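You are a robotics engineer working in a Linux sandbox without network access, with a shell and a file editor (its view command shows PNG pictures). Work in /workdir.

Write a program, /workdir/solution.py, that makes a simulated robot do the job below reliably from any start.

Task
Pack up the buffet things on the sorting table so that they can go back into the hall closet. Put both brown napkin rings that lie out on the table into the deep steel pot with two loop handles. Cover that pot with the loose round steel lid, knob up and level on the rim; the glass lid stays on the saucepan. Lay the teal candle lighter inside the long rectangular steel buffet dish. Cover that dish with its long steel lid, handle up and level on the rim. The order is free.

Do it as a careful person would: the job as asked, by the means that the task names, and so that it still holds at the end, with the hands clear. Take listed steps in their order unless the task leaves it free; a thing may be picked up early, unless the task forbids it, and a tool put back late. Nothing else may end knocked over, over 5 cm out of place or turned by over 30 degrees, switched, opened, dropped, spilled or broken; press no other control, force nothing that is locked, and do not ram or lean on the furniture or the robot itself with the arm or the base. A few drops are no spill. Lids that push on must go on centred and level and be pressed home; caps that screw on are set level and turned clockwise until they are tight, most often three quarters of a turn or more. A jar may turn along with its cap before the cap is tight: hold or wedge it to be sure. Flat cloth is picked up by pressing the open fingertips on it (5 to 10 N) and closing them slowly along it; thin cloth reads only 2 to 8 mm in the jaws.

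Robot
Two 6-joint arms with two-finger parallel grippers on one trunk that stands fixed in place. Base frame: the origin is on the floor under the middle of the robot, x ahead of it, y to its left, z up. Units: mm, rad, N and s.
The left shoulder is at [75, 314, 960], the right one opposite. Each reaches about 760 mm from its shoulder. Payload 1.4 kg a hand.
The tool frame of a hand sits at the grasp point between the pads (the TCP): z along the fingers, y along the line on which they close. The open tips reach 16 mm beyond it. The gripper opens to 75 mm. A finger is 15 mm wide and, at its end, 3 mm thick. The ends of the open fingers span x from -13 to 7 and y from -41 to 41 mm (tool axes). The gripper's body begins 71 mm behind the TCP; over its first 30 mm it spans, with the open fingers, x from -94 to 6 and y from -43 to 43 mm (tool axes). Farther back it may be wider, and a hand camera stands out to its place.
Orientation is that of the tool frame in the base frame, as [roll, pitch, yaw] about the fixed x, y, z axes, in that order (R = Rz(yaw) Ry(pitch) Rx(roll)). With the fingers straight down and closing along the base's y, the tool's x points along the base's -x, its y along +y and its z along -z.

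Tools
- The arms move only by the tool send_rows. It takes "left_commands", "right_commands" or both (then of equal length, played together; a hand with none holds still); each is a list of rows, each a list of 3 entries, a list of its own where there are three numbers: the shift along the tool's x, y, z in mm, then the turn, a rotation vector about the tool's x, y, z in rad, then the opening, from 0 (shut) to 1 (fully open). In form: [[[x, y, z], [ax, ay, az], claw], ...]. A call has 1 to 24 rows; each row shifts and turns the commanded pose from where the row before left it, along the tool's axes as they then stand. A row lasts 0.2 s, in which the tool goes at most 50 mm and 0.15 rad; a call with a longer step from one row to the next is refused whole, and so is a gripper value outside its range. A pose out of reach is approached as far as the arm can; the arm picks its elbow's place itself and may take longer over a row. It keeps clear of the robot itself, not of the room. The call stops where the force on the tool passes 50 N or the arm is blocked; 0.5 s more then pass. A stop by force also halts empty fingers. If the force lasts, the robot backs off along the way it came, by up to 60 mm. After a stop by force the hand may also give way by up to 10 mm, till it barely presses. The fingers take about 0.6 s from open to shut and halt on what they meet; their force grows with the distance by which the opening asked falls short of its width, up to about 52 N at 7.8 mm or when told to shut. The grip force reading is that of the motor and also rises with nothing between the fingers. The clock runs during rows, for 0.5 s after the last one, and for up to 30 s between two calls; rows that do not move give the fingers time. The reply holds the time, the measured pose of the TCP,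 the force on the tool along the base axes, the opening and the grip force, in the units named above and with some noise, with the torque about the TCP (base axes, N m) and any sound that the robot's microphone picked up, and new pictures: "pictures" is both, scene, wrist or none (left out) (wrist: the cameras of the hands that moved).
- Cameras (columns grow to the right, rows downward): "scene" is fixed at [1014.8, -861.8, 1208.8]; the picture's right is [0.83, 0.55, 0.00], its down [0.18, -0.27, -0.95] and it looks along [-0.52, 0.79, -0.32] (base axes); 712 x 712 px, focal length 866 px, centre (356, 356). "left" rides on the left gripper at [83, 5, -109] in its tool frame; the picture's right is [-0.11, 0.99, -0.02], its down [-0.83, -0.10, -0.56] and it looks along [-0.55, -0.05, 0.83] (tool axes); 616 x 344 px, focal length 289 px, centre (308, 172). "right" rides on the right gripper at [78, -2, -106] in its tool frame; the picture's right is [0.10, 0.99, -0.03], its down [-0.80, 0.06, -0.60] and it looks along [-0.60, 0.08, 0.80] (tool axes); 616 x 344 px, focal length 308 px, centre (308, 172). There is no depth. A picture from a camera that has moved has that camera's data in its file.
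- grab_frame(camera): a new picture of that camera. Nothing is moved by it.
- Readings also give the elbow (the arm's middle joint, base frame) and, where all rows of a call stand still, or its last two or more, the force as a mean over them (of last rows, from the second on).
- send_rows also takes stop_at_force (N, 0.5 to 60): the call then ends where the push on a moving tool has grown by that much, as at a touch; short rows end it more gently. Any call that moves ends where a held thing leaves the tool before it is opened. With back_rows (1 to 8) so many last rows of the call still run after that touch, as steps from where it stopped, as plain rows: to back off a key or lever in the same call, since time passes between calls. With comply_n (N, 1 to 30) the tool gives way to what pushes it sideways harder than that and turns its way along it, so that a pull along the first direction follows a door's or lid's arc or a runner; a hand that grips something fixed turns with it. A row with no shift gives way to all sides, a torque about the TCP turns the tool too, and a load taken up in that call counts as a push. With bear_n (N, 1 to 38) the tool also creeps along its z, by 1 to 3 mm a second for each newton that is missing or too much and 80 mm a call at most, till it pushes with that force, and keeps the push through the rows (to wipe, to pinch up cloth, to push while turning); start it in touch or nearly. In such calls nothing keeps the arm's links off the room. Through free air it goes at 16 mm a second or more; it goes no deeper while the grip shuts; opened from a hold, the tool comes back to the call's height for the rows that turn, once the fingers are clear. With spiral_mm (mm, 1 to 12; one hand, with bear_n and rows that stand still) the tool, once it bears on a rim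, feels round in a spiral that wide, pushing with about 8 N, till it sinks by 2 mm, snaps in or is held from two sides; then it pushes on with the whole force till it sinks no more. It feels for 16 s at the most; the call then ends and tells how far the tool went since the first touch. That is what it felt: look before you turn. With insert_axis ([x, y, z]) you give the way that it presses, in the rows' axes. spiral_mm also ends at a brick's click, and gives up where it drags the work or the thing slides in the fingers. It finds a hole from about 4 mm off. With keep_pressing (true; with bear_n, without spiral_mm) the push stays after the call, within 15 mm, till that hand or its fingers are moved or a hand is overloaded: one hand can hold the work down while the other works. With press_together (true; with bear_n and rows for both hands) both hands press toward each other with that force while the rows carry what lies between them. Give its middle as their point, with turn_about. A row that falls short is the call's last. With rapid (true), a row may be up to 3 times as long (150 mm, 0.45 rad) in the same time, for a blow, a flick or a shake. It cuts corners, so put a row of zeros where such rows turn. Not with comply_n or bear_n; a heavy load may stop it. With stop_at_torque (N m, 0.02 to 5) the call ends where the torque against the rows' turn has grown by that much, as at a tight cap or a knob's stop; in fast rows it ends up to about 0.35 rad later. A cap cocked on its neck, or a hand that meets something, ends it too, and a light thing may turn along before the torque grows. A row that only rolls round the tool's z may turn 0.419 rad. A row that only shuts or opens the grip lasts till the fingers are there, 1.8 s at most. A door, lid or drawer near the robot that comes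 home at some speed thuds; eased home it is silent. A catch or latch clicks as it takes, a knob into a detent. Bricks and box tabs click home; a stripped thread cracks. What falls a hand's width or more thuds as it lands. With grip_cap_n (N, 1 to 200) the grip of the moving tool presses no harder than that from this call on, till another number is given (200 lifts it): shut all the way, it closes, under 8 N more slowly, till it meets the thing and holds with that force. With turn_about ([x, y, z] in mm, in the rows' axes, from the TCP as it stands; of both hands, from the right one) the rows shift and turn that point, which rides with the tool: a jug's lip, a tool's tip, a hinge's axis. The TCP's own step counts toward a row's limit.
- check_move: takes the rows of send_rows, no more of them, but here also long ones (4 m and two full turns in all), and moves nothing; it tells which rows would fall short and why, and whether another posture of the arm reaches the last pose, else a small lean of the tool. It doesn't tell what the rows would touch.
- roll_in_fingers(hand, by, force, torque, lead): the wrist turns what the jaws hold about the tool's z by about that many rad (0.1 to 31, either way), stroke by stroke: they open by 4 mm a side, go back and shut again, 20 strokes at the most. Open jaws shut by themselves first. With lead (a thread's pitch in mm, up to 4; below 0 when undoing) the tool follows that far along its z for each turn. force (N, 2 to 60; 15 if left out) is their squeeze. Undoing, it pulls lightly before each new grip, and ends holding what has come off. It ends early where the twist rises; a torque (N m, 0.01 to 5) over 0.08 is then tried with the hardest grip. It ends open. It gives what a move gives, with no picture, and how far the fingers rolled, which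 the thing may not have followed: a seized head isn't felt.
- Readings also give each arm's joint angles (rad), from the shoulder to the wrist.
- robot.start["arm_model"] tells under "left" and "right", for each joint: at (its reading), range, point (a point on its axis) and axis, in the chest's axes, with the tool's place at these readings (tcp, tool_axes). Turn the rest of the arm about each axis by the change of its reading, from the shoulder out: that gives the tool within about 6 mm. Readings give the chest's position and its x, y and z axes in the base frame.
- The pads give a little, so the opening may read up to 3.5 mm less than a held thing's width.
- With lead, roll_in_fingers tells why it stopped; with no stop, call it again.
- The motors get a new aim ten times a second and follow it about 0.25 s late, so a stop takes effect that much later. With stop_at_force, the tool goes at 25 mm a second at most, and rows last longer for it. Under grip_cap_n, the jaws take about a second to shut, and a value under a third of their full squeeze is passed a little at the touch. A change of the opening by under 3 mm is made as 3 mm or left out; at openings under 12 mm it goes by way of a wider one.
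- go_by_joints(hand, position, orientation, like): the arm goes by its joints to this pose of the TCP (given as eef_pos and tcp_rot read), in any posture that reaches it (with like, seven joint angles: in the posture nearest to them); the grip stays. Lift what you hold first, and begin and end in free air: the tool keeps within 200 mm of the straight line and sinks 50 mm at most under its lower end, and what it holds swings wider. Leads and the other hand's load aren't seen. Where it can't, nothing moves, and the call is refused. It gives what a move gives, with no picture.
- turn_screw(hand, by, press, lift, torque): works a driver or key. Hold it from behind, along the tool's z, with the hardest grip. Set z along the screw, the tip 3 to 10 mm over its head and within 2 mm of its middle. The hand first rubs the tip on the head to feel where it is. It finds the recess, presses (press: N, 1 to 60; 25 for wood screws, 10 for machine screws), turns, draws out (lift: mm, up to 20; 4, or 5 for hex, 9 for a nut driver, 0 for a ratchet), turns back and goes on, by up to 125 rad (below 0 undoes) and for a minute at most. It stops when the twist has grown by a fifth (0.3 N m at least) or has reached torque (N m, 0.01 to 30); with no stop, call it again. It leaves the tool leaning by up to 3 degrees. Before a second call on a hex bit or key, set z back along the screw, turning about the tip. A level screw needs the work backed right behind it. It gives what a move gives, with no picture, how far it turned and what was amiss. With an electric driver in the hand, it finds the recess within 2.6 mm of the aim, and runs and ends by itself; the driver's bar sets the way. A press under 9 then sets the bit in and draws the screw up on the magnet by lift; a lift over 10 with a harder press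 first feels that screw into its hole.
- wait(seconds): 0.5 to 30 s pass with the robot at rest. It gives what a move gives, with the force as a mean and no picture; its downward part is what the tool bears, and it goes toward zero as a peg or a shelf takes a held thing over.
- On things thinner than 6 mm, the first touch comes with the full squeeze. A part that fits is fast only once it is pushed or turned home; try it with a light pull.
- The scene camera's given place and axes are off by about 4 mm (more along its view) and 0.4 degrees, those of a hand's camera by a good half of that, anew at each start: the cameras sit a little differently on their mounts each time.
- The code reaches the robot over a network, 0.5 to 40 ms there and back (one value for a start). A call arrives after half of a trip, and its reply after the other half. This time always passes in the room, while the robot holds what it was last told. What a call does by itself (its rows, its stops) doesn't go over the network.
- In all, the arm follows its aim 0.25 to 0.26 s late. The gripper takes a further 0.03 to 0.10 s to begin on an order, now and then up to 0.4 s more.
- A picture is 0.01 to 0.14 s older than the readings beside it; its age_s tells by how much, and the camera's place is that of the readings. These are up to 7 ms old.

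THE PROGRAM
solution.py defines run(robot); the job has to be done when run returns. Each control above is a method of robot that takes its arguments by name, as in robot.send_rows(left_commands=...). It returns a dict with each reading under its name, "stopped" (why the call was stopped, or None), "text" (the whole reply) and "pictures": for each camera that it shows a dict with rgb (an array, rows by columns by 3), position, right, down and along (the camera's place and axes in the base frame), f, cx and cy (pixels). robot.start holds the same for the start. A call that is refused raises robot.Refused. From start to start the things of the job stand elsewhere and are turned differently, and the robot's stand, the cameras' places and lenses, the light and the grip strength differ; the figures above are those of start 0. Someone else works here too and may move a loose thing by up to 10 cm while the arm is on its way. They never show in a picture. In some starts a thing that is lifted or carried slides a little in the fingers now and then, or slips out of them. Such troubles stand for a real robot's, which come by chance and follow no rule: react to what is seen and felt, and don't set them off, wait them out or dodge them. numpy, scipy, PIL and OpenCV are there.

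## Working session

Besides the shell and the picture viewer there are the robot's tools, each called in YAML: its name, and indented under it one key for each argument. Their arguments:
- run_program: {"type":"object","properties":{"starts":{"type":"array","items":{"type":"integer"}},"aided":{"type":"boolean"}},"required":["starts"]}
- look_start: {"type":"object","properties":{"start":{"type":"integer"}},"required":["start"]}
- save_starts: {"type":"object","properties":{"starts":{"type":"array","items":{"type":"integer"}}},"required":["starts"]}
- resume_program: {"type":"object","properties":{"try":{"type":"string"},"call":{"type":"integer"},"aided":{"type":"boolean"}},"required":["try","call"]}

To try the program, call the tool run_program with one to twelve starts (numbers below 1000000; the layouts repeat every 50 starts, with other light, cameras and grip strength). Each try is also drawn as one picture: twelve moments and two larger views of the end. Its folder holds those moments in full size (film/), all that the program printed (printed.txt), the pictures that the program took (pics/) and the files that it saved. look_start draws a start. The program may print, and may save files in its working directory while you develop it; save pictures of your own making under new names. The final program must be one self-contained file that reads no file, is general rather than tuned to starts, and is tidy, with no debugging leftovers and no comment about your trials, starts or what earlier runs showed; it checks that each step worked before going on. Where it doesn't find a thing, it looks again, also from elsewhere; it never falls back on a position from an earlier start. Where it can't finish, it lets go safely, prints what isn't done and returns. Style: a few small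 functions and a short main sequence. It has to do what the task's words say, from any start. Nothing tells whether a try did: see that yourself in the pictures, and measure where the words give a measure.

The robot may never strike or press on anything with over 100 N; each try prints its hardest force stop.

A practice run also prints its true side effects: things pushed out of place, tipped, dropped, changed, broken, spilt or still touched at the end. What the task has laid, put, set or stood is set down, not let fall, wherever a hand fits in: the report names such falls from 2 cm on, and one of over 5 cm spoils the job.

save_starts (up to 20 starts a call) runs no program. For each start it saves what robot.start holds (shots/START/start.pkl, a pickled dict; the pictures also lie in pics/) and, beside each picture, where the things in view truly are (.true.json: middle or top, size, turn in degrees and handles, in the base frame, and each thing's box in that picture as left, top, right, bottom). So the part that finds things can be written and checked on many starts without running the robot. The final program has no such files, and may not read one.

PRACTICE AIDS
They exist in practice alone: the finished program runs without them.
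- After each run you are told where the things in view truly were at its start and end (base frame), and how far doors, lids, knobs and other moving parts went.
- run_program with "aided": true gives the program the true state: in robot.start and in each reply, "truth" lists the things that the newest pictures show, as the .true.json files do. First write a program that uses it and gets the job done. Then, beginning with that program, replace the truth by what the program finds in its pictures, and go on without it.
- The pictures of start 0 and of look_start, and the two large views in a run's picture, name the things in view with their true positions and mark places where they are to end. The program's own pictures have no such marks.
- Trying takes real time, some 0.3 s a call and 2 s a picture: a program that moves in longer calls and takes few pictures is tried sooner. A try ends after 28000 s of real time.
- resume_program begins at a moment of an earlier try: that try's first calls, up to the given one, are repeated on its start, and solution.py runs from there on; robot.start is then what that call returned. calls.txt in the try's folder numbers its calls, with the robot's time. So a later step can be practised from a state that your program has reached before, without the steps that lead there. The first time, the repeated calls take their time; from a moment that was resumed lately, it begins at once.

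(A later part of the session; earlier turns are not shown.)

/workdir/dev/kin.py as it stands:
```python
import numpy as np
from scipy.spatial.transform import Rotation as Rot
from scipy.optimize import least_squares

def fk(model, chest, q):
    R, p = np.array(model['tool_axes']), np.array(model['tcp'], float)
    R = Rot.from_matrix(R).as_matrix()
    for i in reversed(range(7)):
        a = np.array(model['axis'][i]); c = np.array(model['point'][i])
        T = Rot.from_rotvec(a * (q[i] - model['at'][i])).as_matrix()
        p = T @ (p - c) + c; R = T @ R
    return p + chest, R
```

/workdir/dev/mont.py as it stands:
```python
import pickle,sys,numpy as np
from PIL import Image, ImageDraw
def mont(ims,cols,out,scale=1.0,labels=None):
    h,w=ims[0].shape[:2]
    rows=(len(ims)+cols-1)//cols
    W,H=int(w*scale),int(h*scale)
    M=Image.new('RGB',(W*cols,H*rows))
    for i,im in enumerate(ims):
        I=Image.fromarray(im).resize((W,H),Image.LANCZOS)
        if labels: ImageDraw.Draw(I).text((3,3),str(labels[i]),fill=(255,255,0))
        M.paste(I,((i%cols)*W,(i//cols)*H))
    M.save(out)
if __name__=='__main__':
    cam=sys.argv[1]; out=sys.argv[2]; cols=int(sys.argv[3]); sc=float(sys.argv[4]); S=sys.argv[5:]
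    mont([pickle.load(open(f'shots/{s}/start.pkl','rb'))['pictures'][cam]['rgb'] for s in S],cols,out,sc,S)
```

View /workdir/dev/m1.png

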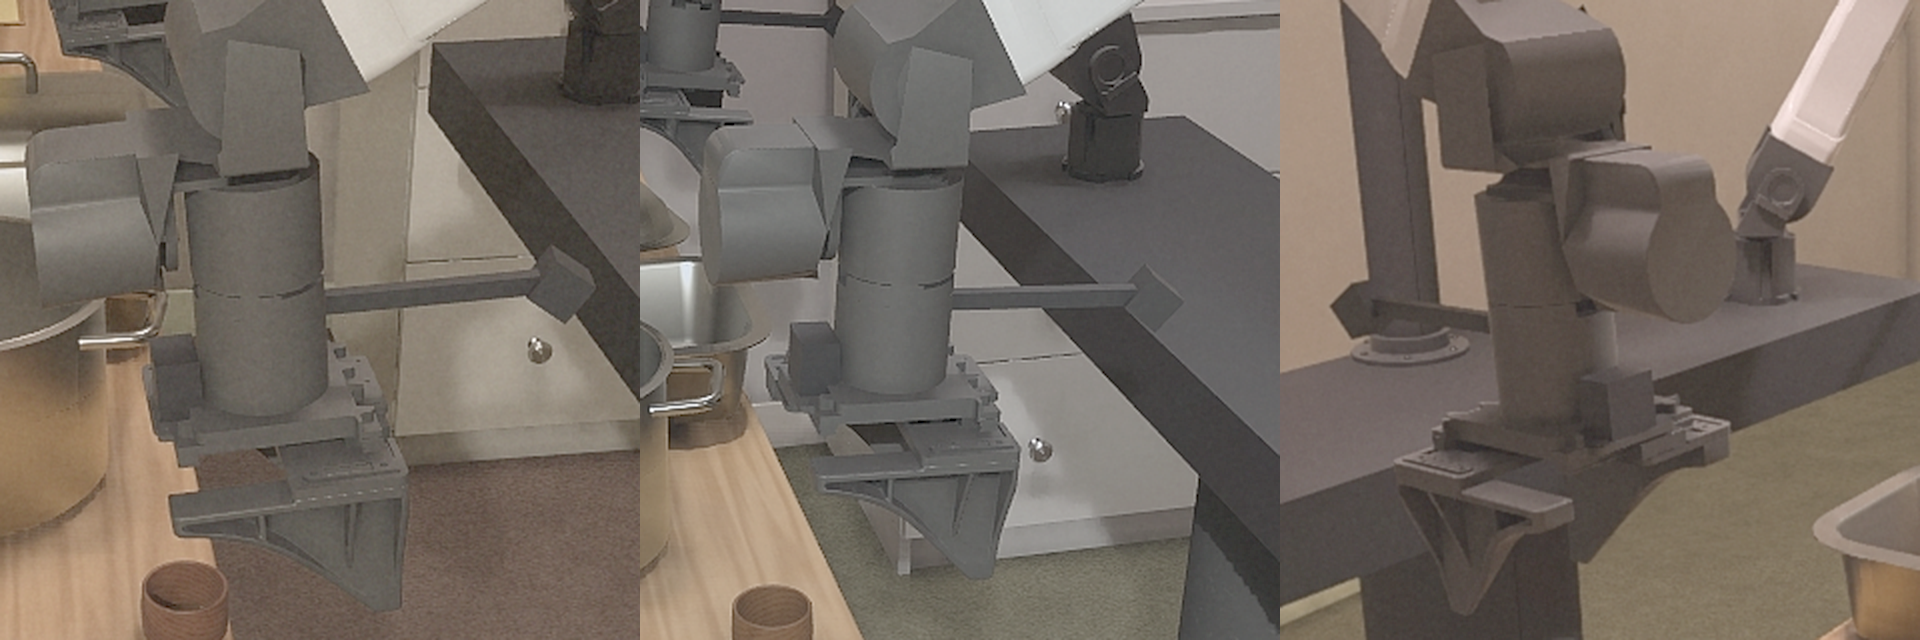

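```bash
cd /workdir; cat > dev/base.py <<'E'
import pickle
import numpy as np
from scipy.spatial.transform import Rotation as Rot

SIDE = {"left": 1, "right": -1}
DOWN = np.diag([-1.0, 1.0, -1.0])
WRIST = np.array([44.0, 0.0, 166.3])

def rot(axis, a):
    return Rot.from_euler(axis, a).as_matrix()

def ik(hand, p, R):
    s = SIDE[hand]
    w = p - R @ WRIST - [60, 300 * s, 960]
    az = np.arctan2(w[1], w[0])
    pitch, tilt, roll = Rot.from_matrix(rot("z", -az) @ R @ DOWN).as_euler("YXZ")
    u, v = np.hypot(w[0], w[1]) - 20 + 74 * np.sin(pitch), w[2] + 74 * np.cos(pitch)
    d, a, b = np.hypot(u, v), 264.0, np.hypot(245, 60)
    if not 100 < d < a + b - 4:
        return None
    q2 = np.arctan2(u, v) - np.arccos((d * d + a * a - b * b) / (2 * a * d))
    q4 = np.arccos((d * d - a * a - b * b) / (2 * a * b)) + np.arctan2(60, 245)
    q = np.array([-s * az, q2, 0, q4, pitch + np.pi - q2 - q4, np.pi / 2 + s * tilt, s * roll])
    lo = np.array([-2.5, -1.45, 0, .1, -1.47, .1, -1.98]); hi = np.array([2.9, 2, 0, 2.98, 1.47, 3.04, 1.98])
    return q if np.all((q >= lo) & (q <= hi)) else None

def pose(r, hand):
    return np.array(r[hand + "_eef_pos"]), rot("xyz", r[hand + "_tcp_rot"])

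def mount(r, hand):
    p, R = pose(r, hand); c = r["pictures"][hand]
    return R.T @ (c["position"] - p), R.T @ np.column_stack([c["right"], c["down"], c["along"]])

def view_pose(hand, mnt, eye, target, up_deg=12):
    """tool poses that put the camera at eye, with target up_deg above the picture centre"""
    z = np.array(target, float) - eye; z /= np.linalg.norm(z)
    x = np.cross([1., 0, 0.3], z); x /= np.linalg.norm(x)
    out = []
    for a in np.radians(np.arange(-180, 180, 10)):
        C = np.column_stack([x, np.cross(z, x), z]) @ rot("z", a) @ rot("x", -np.radians(up_deg))
        R = C @ mnt[1].T; R = Rot.from_matrix(R).as_matrix(); p = eye - R @ mnt[0]
        q = ik(hand, p, R)
        if q is not None: out.append((abs(a), p, R, q))
    return sorted(out, key=lambda o: o[0])
E
python3 - <<'E'
import sys; sys.path.insert(0,'/workdir/dev')
from base import *
from kin import fk
np.set_printoptions(precision=2,suppress=True)
d=pickle.load(open('/workdir/shots/0/start.pkl','rb'))
rng=np.random.default_rng(0)
for h in SIDE:
    print(ik(h,*pose(d,h)),d[h+'_joint angles'])
    m=dict(d['arm_model'][h]); m['tool_axes']=np.array(m['tool_axes']).T
    for k in range(3):
        q=np.array(m['at'])+rng.uniform(-.4,.4,7); q[2]=0
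        print(q,ik(h,*fk(m,np.array([0,0,960]),q)))
M=mount(d,'right')
for z in (950,1000,1050,1100,1150,1200,1250,1300,1400):
  for x in (150,200,250,300,350,400,450,500,550):
    o=view_pose('right',M,np.array([x,-300,z]),[560,-300,800])
    print('%4d:%4d,%4d'%(x,np.degrees(o[0][0]),o[0][1][2]) if o else '%4d:   -     '%x,end=' ')
  print(z)
E
```

```text
[-0.75  0.49  0.    1.59  1.05  1.58 -0.75] [-0.747, 0.496, 0.0, 1.587, 1.054, 1.58, -0.745]
[-0.64  0.31  0.    1.2   1.31  1.91 -0.66] [-0.64  0.31  0.    1.2   1.3   1.91 -0.66]
[-0.56  0.53  0.    1.84  0.66  1.87 -1.12] [-0.56  0.53  0.    1.84  0.66  1.87 -1.12]
[-0.56  0.24  0.    1.62  0.89  1.52 -1.12] [-0.56  0.24  0.    1.62  0.89  1.52 -1.12]
[-0.    0.47  0.    1.63  1.05  1.56 -0.01] [-0.005, 0.468, 0.0, 1.63, 1.052, 1.564, -0.005]
[-0.31  0.6   0.    1.72  0.96  1.96  0.38] [-0.31  0.6   0.    1.72  0.96  1.96  0.38]
[0.14 0.59 0.   1.54 0.76 1.74 0.01] [0.14 0.59 0.   1.54 0.76 1.74 0.01]
[-0.16  0.46  0.    1.98  0.94  1.62 -0.15] [-0.16  0.46  0.    1.98  0.94  1.62 -0.15]
 150:   0, 931  200:   0, 926  250:   0, 918  300:   0, 909  350:   0, 898  400:   0, 882  450:   0, 863  500:  59, 839  550:  90, 823 950
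 150:   0, 968  200:   0, 961  250:   0, 953  300:   0, 943  350:   0, 931  400:   0, 917  450:  20, 901  500:  70, 882  550:  90, 872 1000
 150:   0,1006  200:   0, 999  250:   0, 991  300:   0, 981  350:   0, 969  400:   0, 957  450:  50, 942  500:  80, 928  550: 100, 922 1050
 150:   0,1046  200:   0,1039  250:   0,1030  300:   0,1021  350:   0,1011  400:  50, 998  450:  70, 986  500:  90, 976  550: 110, 972 1100
 150:   0,1087  200:   0,1080  250:   0,1072  300:  29,1064  350:  50,1052  400:  70,1041  450:  90,1030  500: 100,1024  550: 119,1022 1150
 150:   -       200:  70,1116  250:  70,1109  300:  70,1102  350:  80,1092  400:  90,1084  450: 100,1077  500: 119,1072  550:   -      1200
 150:   -       200: 119,1146  250: 100,1146  300: 100,1141  350: 100,1135  400: 110,1129  450: 119,1124  500: 130,1122  550:   -      1250
 150:   -       200: 150,1185  250: 130,1185  300: 119,1183  350: 119,1179  400: 130,1175  450:   -       500:   -       550:   -      1300
 150:   -       200:   -       250:   -       300:   -       350:   -       400:   -       450:   -       500:   -       550:   -      1400
```

```bash
cd /workdir; cat > dev/ex1.py <<'E'

LOG = []
def rec(tag, r):
    r = dict(r); r["tag"] = tag; LOG.append(r); return r

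def run(robot):
    np.set_printoptions(precision=2, suppress=True)
    r = rec("start", robot.start)
    tr = r["truth"]
    print(type(tr), str(tr)[:300])
    things = tr["things"] if isinstance(tr, dict) else tr
    T = {}
    for t in things:
        if "centre" in t: T.setdefault(t["name"], np.array(t["centre"]))
    M = {h: mount(r, h) for h in SIDE}
    try:
        up = [[[5, 0, -20], [0, 0, 0], 1]] * 6
        print(pose(r, "right")[0])
        r = rec("up", robot.send_rows(left_commands=up, right_commands=up)); print(r["text"])
        for k in range(3):
            r = rec("zero", robot.send_rows(right_commands=[[[0, 0, 0], [0, 0, 0], 1]] * 2)); print(r["time"], r["right_eef_pos"], r["right_tcp_rot"], r["right_contact_force"])
        for k in range(8):
            r = rec("small", robot.send_rows(right_commands=[[[0, 0, 2 if k < 4 else -2], [0, 0, 0], 1]])); print(r["time"], r["right_eef_pos"], r["right_tcp_rot"], r["right_contact_force"])
        for h, s in SIDE.items():
            views = [((180, 300 * s, 1170), (540, 300 * s, 800), 12), ((250, 300 * s, 1150), (540, 300 * s, 800), 12), ((380, 300 * s, 1290), (540, 300 * s, 800), 12), ((480, 300 * s, 1240), (540, 300 * s, 800), 12)]
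            for n in (["pot lid", "napkin ring", "cooking pot"] if h == "left" else ["buffet dish lid", "candle lighter", "buffet dish"]):
                c = T[n]; d = c[:2] - [60, 300 * s]; d /= np.linalg.norm(d)
                views += [((*(c[:2] - d * 120), 1140), c, 12), ((*(c[:2] - d * 260), 1080), c, 12)]
            for eye, tg, u in views:
                o = view_pose(h, M[h], np.array(eye, float), tg, u)
                if not o: print("no view", eye); continue
                _, p, R, q = o[0]
                try:
                    r = robot.go_by_joints(hand=h, position=list(p), orientation=list(Rot.from_matrix(R).as_euler("xyz")), like=list(q))
                except robot.Refused as e:
                    print("refused", e); continue
                pp, RR = pose(r, h)
                print(h, r["time"], p, pp - p, np.degrees(Rot.from_matrix(RR @ R.T).as_rotvec()), r[h + "_contact_force"], r["stopped"])
                g = robot.grab_frame(camera=h)
                if len(LOG) == 13: print(g.keys(), g["text"])
                rec("view " + h, {**r, **g})
            r = robot.go_by_joints(hand=h, position=[280, 300 * s, 1020], orientation=[np.pi, 0, np.pi])
    finally:
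        pickle.dump(LOG, open("log.pkl", "wb"))
E
cat dev/base.py dev/ex1.py > solution.py
```

```text
(no output)
```

run_program:
  starts: [0,1]
  aided: true

```text
start 0: the program ran to its end; ended at 35 s after 54 calls; force stops 0; side effects: none; picture: runs/002_start0/film.png
truly, at the start (base frame, mm): napkin ring middle [576.0, 296.0, 810.0], turned 83.0 degrees; napkin ring middle [659.0, 303.0, 810.0], turned 1.0 degrees; pot lid middle [552.0, 515.0, 823.0], turned 128.0 degrees; cooking pot middle [555.0, 147.0, 858.0], turned 6.0 degrees; candle lighter middle [600.0, -219.0, 807.0], turned -172.0 degrees; buffet dish top [604.0, -58.0, 800.0], turned 4.0 degrees; buffet dish lid middle [596.0, -387.0, 835.0], turned -166.0 degrees; buffet dish middle [604.0, -58.0, 829.0], turned 4.0 degrees; lighter safety catch middle [635.0, -228.0, 819.0], slid to 0.0 (shut 0.0, open 8.0); lighter trigger middle [636.0, -206.0, 806.0], slid to -0.0 (shut 0.0, open 8.0); medicine bottle middle [645.0, -566.0, 865.0], turned -89.0 degrees; lid middle [645.0, -566.0, 926.0], turned -89.0 degrees
truly, at the end (base frame, mm): napkin ring middle [576.0, 296.0, 810.0], turned 83.0 degrees; napkin ring middle [659.0, 303.0, 810.0], turned 1.0 degrees; pot lid middle [552.0, 515.0, 823.0], turned 128.0 degrees; cooking pot middle [555.0, 147.0, 858.0], turned 6.0 degrees; candle lighter middle [600.0, -219.0, 807.0], turned -172.0 degrees; buffet dish top [604.0, -58.0, 800.0], turned 4.0 degrees; buffet dish lid middle [596.0, -387.0, 835.0], turned -166.0 degrees; buffet dish middle [604.0, -58.0, 829.0], turned 4.0 degrees; lighter safety catch middle [635.0, -228.0, 819.0], slid to 0.0 (shut 0.0, open 8.0); lighter trigger middle [636.0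, -206.0, 806.0], slid to -0.0 (shut 0.0, open 8.0)
truly, parts that move: lighter safety catch slides from 0 (shut) to 8 (open) mm: 0 at the start, 0 to 0 on the way, 0 at the end; lighter trigger slides from 0 (shut) to 8 (open) mm: -0 at the start, -0 to -0 on the way, -0 at the end; battery tester button slides from 0 (shut) to 8 (open) mm: -0 at the start, -0 to -0 on the way, -0 at the end
997.2] [3.134, -0.019, 3.14] [4.5, 0.6, 2.2]
6.5 [365.5, -301.1, 995.7] [3.134, -0.021, 3.14] [6.2, 0.6, 2.3]
7.2 [366.0, -301.0, 993.8] [3.134, -0.019, -3.142] [4.7, -0.2, 2.7]
8.0 [365.5, -300.9, 994.1] [3.134, -0.021, -3.142] [3.0, -0.6, -0.4]
8.7 [364.8, -300.9, 994.2] [3.134, -0.024, 3.141] [1.1, 0.0, -1.6]
9.3 [364.5, -301.0, 997.5] [3.134, -0.024, 3.141] [-1.8, 0.1, -2.2]
10.1 [365.1, -301.5, 1000.7] [3.135, -0.019, 3.14] [-2.9, 0.7, -3.1]
left 11.3 [ 298.1   302.54 1100.94] [ 1.6   0.76 -0.34] [ 0.01 -0.01  0.04] [2.1, 1.9, 3.3] None
dict_keys(['stopped', 'text', 'taken', 'truth', 'pictures']) taken
left 12.1 [ 362.22  302.54 1071.75] [-2.52  0.66 -2.25] [-0.02  0.26  0.07] [-2.5, -0.6, -3.2] None
left 13.4 [ 401.49  330.33 1158.32] [ 1.21  0.57 -4.32] [ 0.29  0.8  -0.11] [1.8, 1.9, 0.1] None
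left 15.4 [ 476.51  270.41 1106.45] [-1.01 -0.31  0.95] [-0.81 -0.22  0.35] [-8.6, 2.4, -6.5] None
left 16.4 [ 500.23  452.47 1017.01] [-0.43  1.13  0.59] [-0.5  -0.12 -0.16] [-8.1, 0.1, -4.5] None
left 17.5 [ 426.93  446.01 1011.59] [ 0.47  0.19 -0.59] [ 0.2   0.39 -0.33] [3.2, 1.6, 1.5] None
left 18.7 [ 504.69  332.96 1017.31] [-1.69 -1.26  3.09] [ 0.72 -0.49 -0.31] [-7.2, -3.7, -3.3] None
left 19.8 [ 433.75  299.95 1010.32] [ 1.15  0.65 -2.42] [-0.54  0.33  0.45] [6.1, 0.4, 2.7] None
left 20.8 [ 505.64  200.01 1021.04] [-0.64  1.59  2.26] [ 0.45 -0.67 -0.02] [-9.6, 0.0, -3.0] None
left 22.0 [ 427.5   201.48 1019.96] [ 0.2  -0.88 -1.76] [-0.45  0.49 -0.12] [-0.2, 0.4, -0.3] None
right 23.9 [ 288.57 -293.17 1097.81] [2.43 1.37 2.49] [ 0.79 -1.38 -0.14] [-0.4, -0.7, 2.1] None
right 24.8 [ 352.27 -307.82 1069.22] [-3.07 -0.08 -1.22] [-0.17  0.52  0.35] [-3.5, 1.1, -4.7] None
right 26.1 [ 413.07 -272.53 1166.72] [ 0.03 -0.07 -1.22] [ 0.67 -0.37  0.04] [-1.3, -2.2, -3.9] None
right 27.0 [ 485.83 -274.13 1112.16] [-3.03 -0.47 -3.06] [-0.43  0.87 -0.12] [-4.5, -1.5, -4.4] None
right 28.0 [ 535.63 -349.8  1024.46] [-1.63  0.5  -3.36] [0.2  0.71 0.27] [-1.7, -0.6, -0.3] None
right 29.1 [ 449.52 -366.17 1013.09] [ 2.38  0.17 -1.09] [-0.54 -0.    0.19] [-0.8, -0.9, -0.7] None
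right 30.2 [ 521.66 -258.5  1017.74] [-2.56  1.6   2.06] [-0.48 -0.26  0.25] [-7.9, 1.2, -4.4] None
right 31.4 [ 449.94 -253.68 1005.38] [ 1.56  0.38 -1.48] [ 0.22  0.   -0.37] [3.1, -0.2, 1.9] None
right 32.6 [ 534.66 -115.96 1016.16] [-1.76 -3.24  2.74] [-0.51 -0.26 -0.21] [-8.8, -0.8, -2.6] None
right 33.7 [ 471.3  -137.6  1006.71] [ 1.6  -0.4  -3.91] [ 0.21  0.45 -0.2 ] [3.6, -0.5, -0.5] None

start 1: the program ran to its end; ended at 36 s after 54 calls; force stops 0; side effects: none; picture: runs/002_start1/film.png
truly, at the start (base frame, mm): napkin ring middle [510.0, 285.0, 804.0], turned -88.0 degrees; napkin ring middle [637.0, 329.0, 804.0], turned -174.0 degrees; pot lid middle [489.0, 442.0, 816.0], turned 54.0 degrees; cooking pot middle [509.0, 116.0, 851.0], turned -163.0 degrees; candle lighter middle [580.0, -213.0, 800.0], turned -1.0 degrees; buffet dish top [545.0, -64.0, 794.0], turned 2.0 degrees; buffet dish lid middle [508.0, -456.0, 829.0], turned -77.0 degrees; buffet dish middle [545.0, -64.0, 823.0], turned 2.0 degrees; lighter trigger middle [543.0, -221.0, 800.0], slid to -0.0 (shut 0.0, open 8.0); lighter safety catch middle [548.0, -200.0, 813.0], slid to 0.0 (shut 0.0, open 8.0); lid middle [707.0, -462.0, 920.0], turned 93.0 degrees; medicine bottle middle [707.0, -462.0, 858.0], turned 93.0 degrees; box of gauze pads middle [764.0, -343.0, 843.0], turned -27.0 degrees; forty-five watt bulb middle [808.0, -128.0, 816.0], turned 171.0 degrees
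truly, at the end (base frame, mm): napkin ring middle [510.0, 285.0, 804.0], turned -88.0 degrees; napkin ring middle [637.0, 329.0, 804.0], turned -174.0 degrees; pot lid middle [489.0, 442.0, 816.0], turned 54.0 degrees; cooking pot middle [509.0, 116.0, 851.0], turned -163.0 degrees; candle lighter middle [580.0, -213.0, 800.0], turned -1.0 degrees; buffet dish top [545.0, -64.0, 794.0], turned 2.0 degrees; buffet dish lid middle [508.0, -456.0, 829.0], turned -77.0 degrees; buffet dish middle [545.0, -64.0, 823.0], turned 2.0 degrees; lighter trigger middle [543.0, -221.0, 800.0], slid to -0.0 (shut 0.0, open 8.0); lighter safety catch middle [548.0, -200.0, 813.0], slid to 0.0 (shut 0.0, open 8.0)
truly, parts that move: lighter trigger slides from 0 (shut) to 8 (open) mm: -0 at the start, -0 to -0 on the way, -0 at the end; lighter safety catch slides from 0 (shut) to 8 (open) mm: 0 at the start, 0 to 0 on the way, 0 at the end; battery tester button slides from 0 (shut) to 8 (open) mm: -0 at the start, -0 to -0 on the way, -0 at the end; kitchen scale tare button slides from 0 (shut) to 2 (open) mm: -0 at the start, -0 to -0 on the way, -0 at the end
68.5, -301.2, 998.2] [3.136, -0.005, -3.14] [5.5, -0.2, 2.3]
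6.7 [368.6, -301.1, 996.0] [3.136, -0.003, -3.14] [2.7, -0.3, 2.1]
7.4 [369.0, -301.0, 993.9] [3.136, 0.0, -3.14] [7.6, -0.4, 2.8]
8.1 [367.9, -301.0, 993.9] [3.136, -0.005, -3.14] [0.4, 0.1, -1.6]
8.8 [367.4, -300.9, 994.2] [3.135, -0.007, -3.14] [-1.5, 0.6, -2.4]
9.6 [366.8, -301.2, 997.9] [3.135, -0.009, -3.14] [-1.6, 0.0, -2.5]
10.3 [366.9, -301.2, 1000.6] [3.137, -0.005, -3.14] [-0.1, 0.3, -1.7]
left 11.4 [ 285.65  309.82 1085.61] [-0.25  1.58  0.89] [ 0.24  0.07 -0.05] [-0.4, -1.0, -1.3] None
dict_keys(['stopped', 'text', 'taken', 'truth', 'pictures']) taken
left 12.4 [ 350.41  296.68 1058.97] [-0.81 -0.28  1.43] [-0.16 -0.72  0.5 ] [-5.3, 1.0, -5.8] None
left 13.7 [ 415.24  318.32 1160.38] [-0.44 -0.02 -6.78] [-0.1   1.34 -0.12] [0.5, 0.2, -2.3] None
left 15.7 [ 485.74  285.   1105.38] [-1.24  0.4   1.12] [-0.65 -0.11  0.17] [-5.2, 3.3, -4.3] None
left 16.8 [ 429.11  402.11 1015.68] [2.59 0.59 4.42] [ 0.21 -0.89 -0.52] [4.8, -0.3, 3.3] None
left 17.9 [346.06 384.62 996.36] [ 0.84 -0.12 -0.26] [ 0.05  0.73 -0.3 ] [3.3, 0.2, 1.9] None
left 19.1 [ 444.36  304.44 1016.74] [-0.86 -0.54  1.56] [ 0.51 -0.64 -0.38] [1.7, -0.5, 0.2] None
left 20.2 [356.07 287.49 995.61] [ 0.53 -0.09 -0.71] [-0.46  0.64  0.44] [4.7, -0.1, 2.6] None
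left 21.3 [ 457.87  156.97 1018.47] [-0.27  2.23  1.63] [ 0.44 -0.81 -0.14] [-7.2, 1.0, -4.0] None
left 22.4 [ 374.99  176.23 1005.51] [ 0.21 -0.53 -0.21] [-0.29  0.41 -0.03] [4.6, -0.4, 2.0] None
right 24.3 [ 300.02 -292.29 1102.2 ] [-0.92 -0.61  3.3 ] [-0.33 -0.34  0.29] [0.6, 1.1, 2.5] None
right 25.2 [ 364.24 -292.29 1072.85] [-2.44 -1.01 -1.55] [0.02 0.54 0.15] [-4.6, -0.6, -4.7] None
right 26.6 [ 409.   -337.41 1160.31] [ 0.9  -0.99 -5.51] [-0.31  0.87  0.2 ] [1.2, -1.0, -0.6] None
right 27.6 [ 485.3  -337.41 1107.21] [-0.1  -0.39  1.29] [-0.08 -0.54  0.17] [-6.7, 3.1, -5.7] None
right 29.3 [ 452.85 -394.97 1016.67] [-1.15  0.47  4.33] [ 0.59 -0.71 -0.05] [3.1, -1.0, 2.6] None
right 30.4 [ 381.2  -389.73 1012.24] [ 0.5  -0.17  0.36] [-0.12  0.45  0.11] [1.7, -0.4, 2.0] None
right 31.7 [ 524.96 -259.3  1020.21] [-1.66 -2.1  -0.01] [-0.57 -0.23  0.14] [-9.8, 1.6, -4.0] None
right 32.8 [ 440.76 -235.48 1009.94] [ 0.94 -0.02  0.56] [ 0.2   0.18 -0.35] [5.0, -1.2, 2.6] None
right 33.9 [ 505.2  -125.5  1020.24] [-0.3  -1.7   2.86] [-0.22 -0.78  0.07] [-10.9, -0.2, -3.8] None
right 34.9 [ 424.6  -134.77 1014.  ] [ 0.4   0.37 -1.5 ] [ 0.24  0.63 -0.45] [6.2, 1.1, 2.4] None
```

```bash
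cd /workdir; ls runs/002_start0 runs/002_start0/*/ | head -70 | tr '\n' ' '; head -36 runs/002_start0/printed.txt; python3 - <<'E'
import pickle,sys
sys.path.insert(0,'dev')
from mont import mont
L=pickle.load(open('runs/002_start0/log.pkl','rb'))
for h in('left','right'):
    V=[(i,r) for i,r in enumerate(L) if r['tag']=='view '+h]
    mont([r['pictures'][h]['rgb'] for i,r in V],3,f'dev/m_{h}.png',1,[i for i,r in V])
E
```

```text
runs/002_start0: calls.txt film film.png log.pkl pics printed.txt solution.py  runs/002_start0/film/: 00_0s.png 01_5s.png 02_5s.png 03_11s.png 04_16s.png 05_16s.png 06_22s.png 07_22s.png 08_27s.png 09_33s.png 10_33s.png 11_35s.png  runs/002_start0/pics/: 000_left.json 000_left.png 000_right.json 000_right.png 000_scene.json 000_scene.png 016_left.json 016_left.png 018_left.json 018_left.png 020_left.json 020_left.png 022_left.json 022_left.png 025_left.json 025_left.png 027_left.json 027_left.png 029_left.json 029_left.png 031_left.json 031_left.png 033_left.json 033_left.png 036_left.json 036_left.png 039_right.json 039_right.png 041_right.json 041_right.png 043_right.json 043_right.png 046_right.json 046_right.png 048_right.json 048_right.png 050_right.json 050_right.png 052_right.json 052_right.png 054_right.json 054_right.png 057_right.json 057_right.png 059_right.json 059_right.png <class 'list'> [{'name': 'napkin ring', 'centre': [576.0, 296.0, 810.0], 'size': [47.0, 47.0, 26.0], 'yaw': 83.0, 'tilt': 180, 'foot_top_z': [797.0, 823.0]}, {'name': 'napkin ring', 'centre': [659.0, 303.0, 810.0], 'size': [47.0, 47.0, 26.0], 'yaw': 1.0, 'tilt': 0, 'foot_top_z': [797.0, 823.0]}, {'name': 'pot lid'
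[ 394.7 -300.8  884.1]
time: 1.7
left_eef_pos: [271.5, 562.4, 998.5]
left_tcp_rot: [-3.14, -0.016, -3.138]
left_contact_force: [-2.8, -3.1, -3.7]
left_ft_torque: [0.04, -0.04, 0.0]
left_opening: 75.1
left_finger_force: 0.0
left_joint angles: [-0.796, 0.386, 0.0, 1.293, 1.475, 1.581, -0.791]
left_elbow: [143.0, 385.1, 1204.9]
right_eef_pos: [365.2, -301.6, 998.7]
right_tcp_rot: [3.135, -0.026, 3.14]
right_contact_force: [-2.2, -0.5, -3.8]
right_ft_torque: [-0.02, -0.03, -0.02]
right_opening: 75.1
right_finger_force: 0.0
right_joint angles: [-0.009, 0.326, 0.0, 1.375, 1.466, 1.564, -0.007]
right_elbow: [165.0, -300.9, 1209.9]
left joints allow a turn about the tool's z of: [1.222, -2.967]
right joints allow a turn about the tool's z of: [2.094, -2.094]
chest position: [0.1, -0.1, 959.9]
chest axes: [[1.0, 0.0, 0.0], [0.0, 1.0, 0.0], [0.0, 0.0, 1.0]]
2.6 [365.2, -301.6, 998.6] [3.135, -0.026, 3.14] [-0.8, -0.5, -2.2]
3.5 [365.2, -301.6, 998.6] [3.135, -0.026, 3.14] [-1.2, 0.1, -1.6]
4.4 [365.2, -301.6, 998.6] [3.135, -0.026, 3.14] [-0.8, 0.7, -1.3]
5.1 [365.6, -301.5, 998.5] [3.135, -0.023, 3.14] [3.3, -0.6, 0.6]
5.8 [366.5, -301.0, 997.2] [3.134, -0.019, 3.14] [4.5, 0.6, 2.2]
6.5 [365.5, -301.1, 995.7] [3.134, -0.021, 3.14] [6.2, 0.6, 2.3]
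7.2 [366.0, -301.0, 993.8] [3.134, -0.019, -3.142] [4.7, -0.2, 2.7]
8.0 [365.5, -300.9, 994.1] [3.134, -0.021, -3.142] [3.0, -0.6, -0.4]
8.7 [364.8, -300.9, 994.2] [3.134, -0.024, 3.141] [1.1, 0.0, -1.6]
9.3 [364.5, -301.0, 997.5] [3.134, -0.024, 3.141] [-1.8, 0.1, -2.2]
10.1 [365.1, -301.5, 1000.7] [3.135, -0.019, 3.14] [-2.9, 0.7, -3.1]
left 11.3 [ 298.1   302.54 1100.94] [ 1.6   0.76 -0.34] [ 0.01 -0.01  0.04] [2.1, 1.9, 3.3] None
dict_keys(['stopped', 'text', 'taken', 'truth', 'pictures']) taken
```

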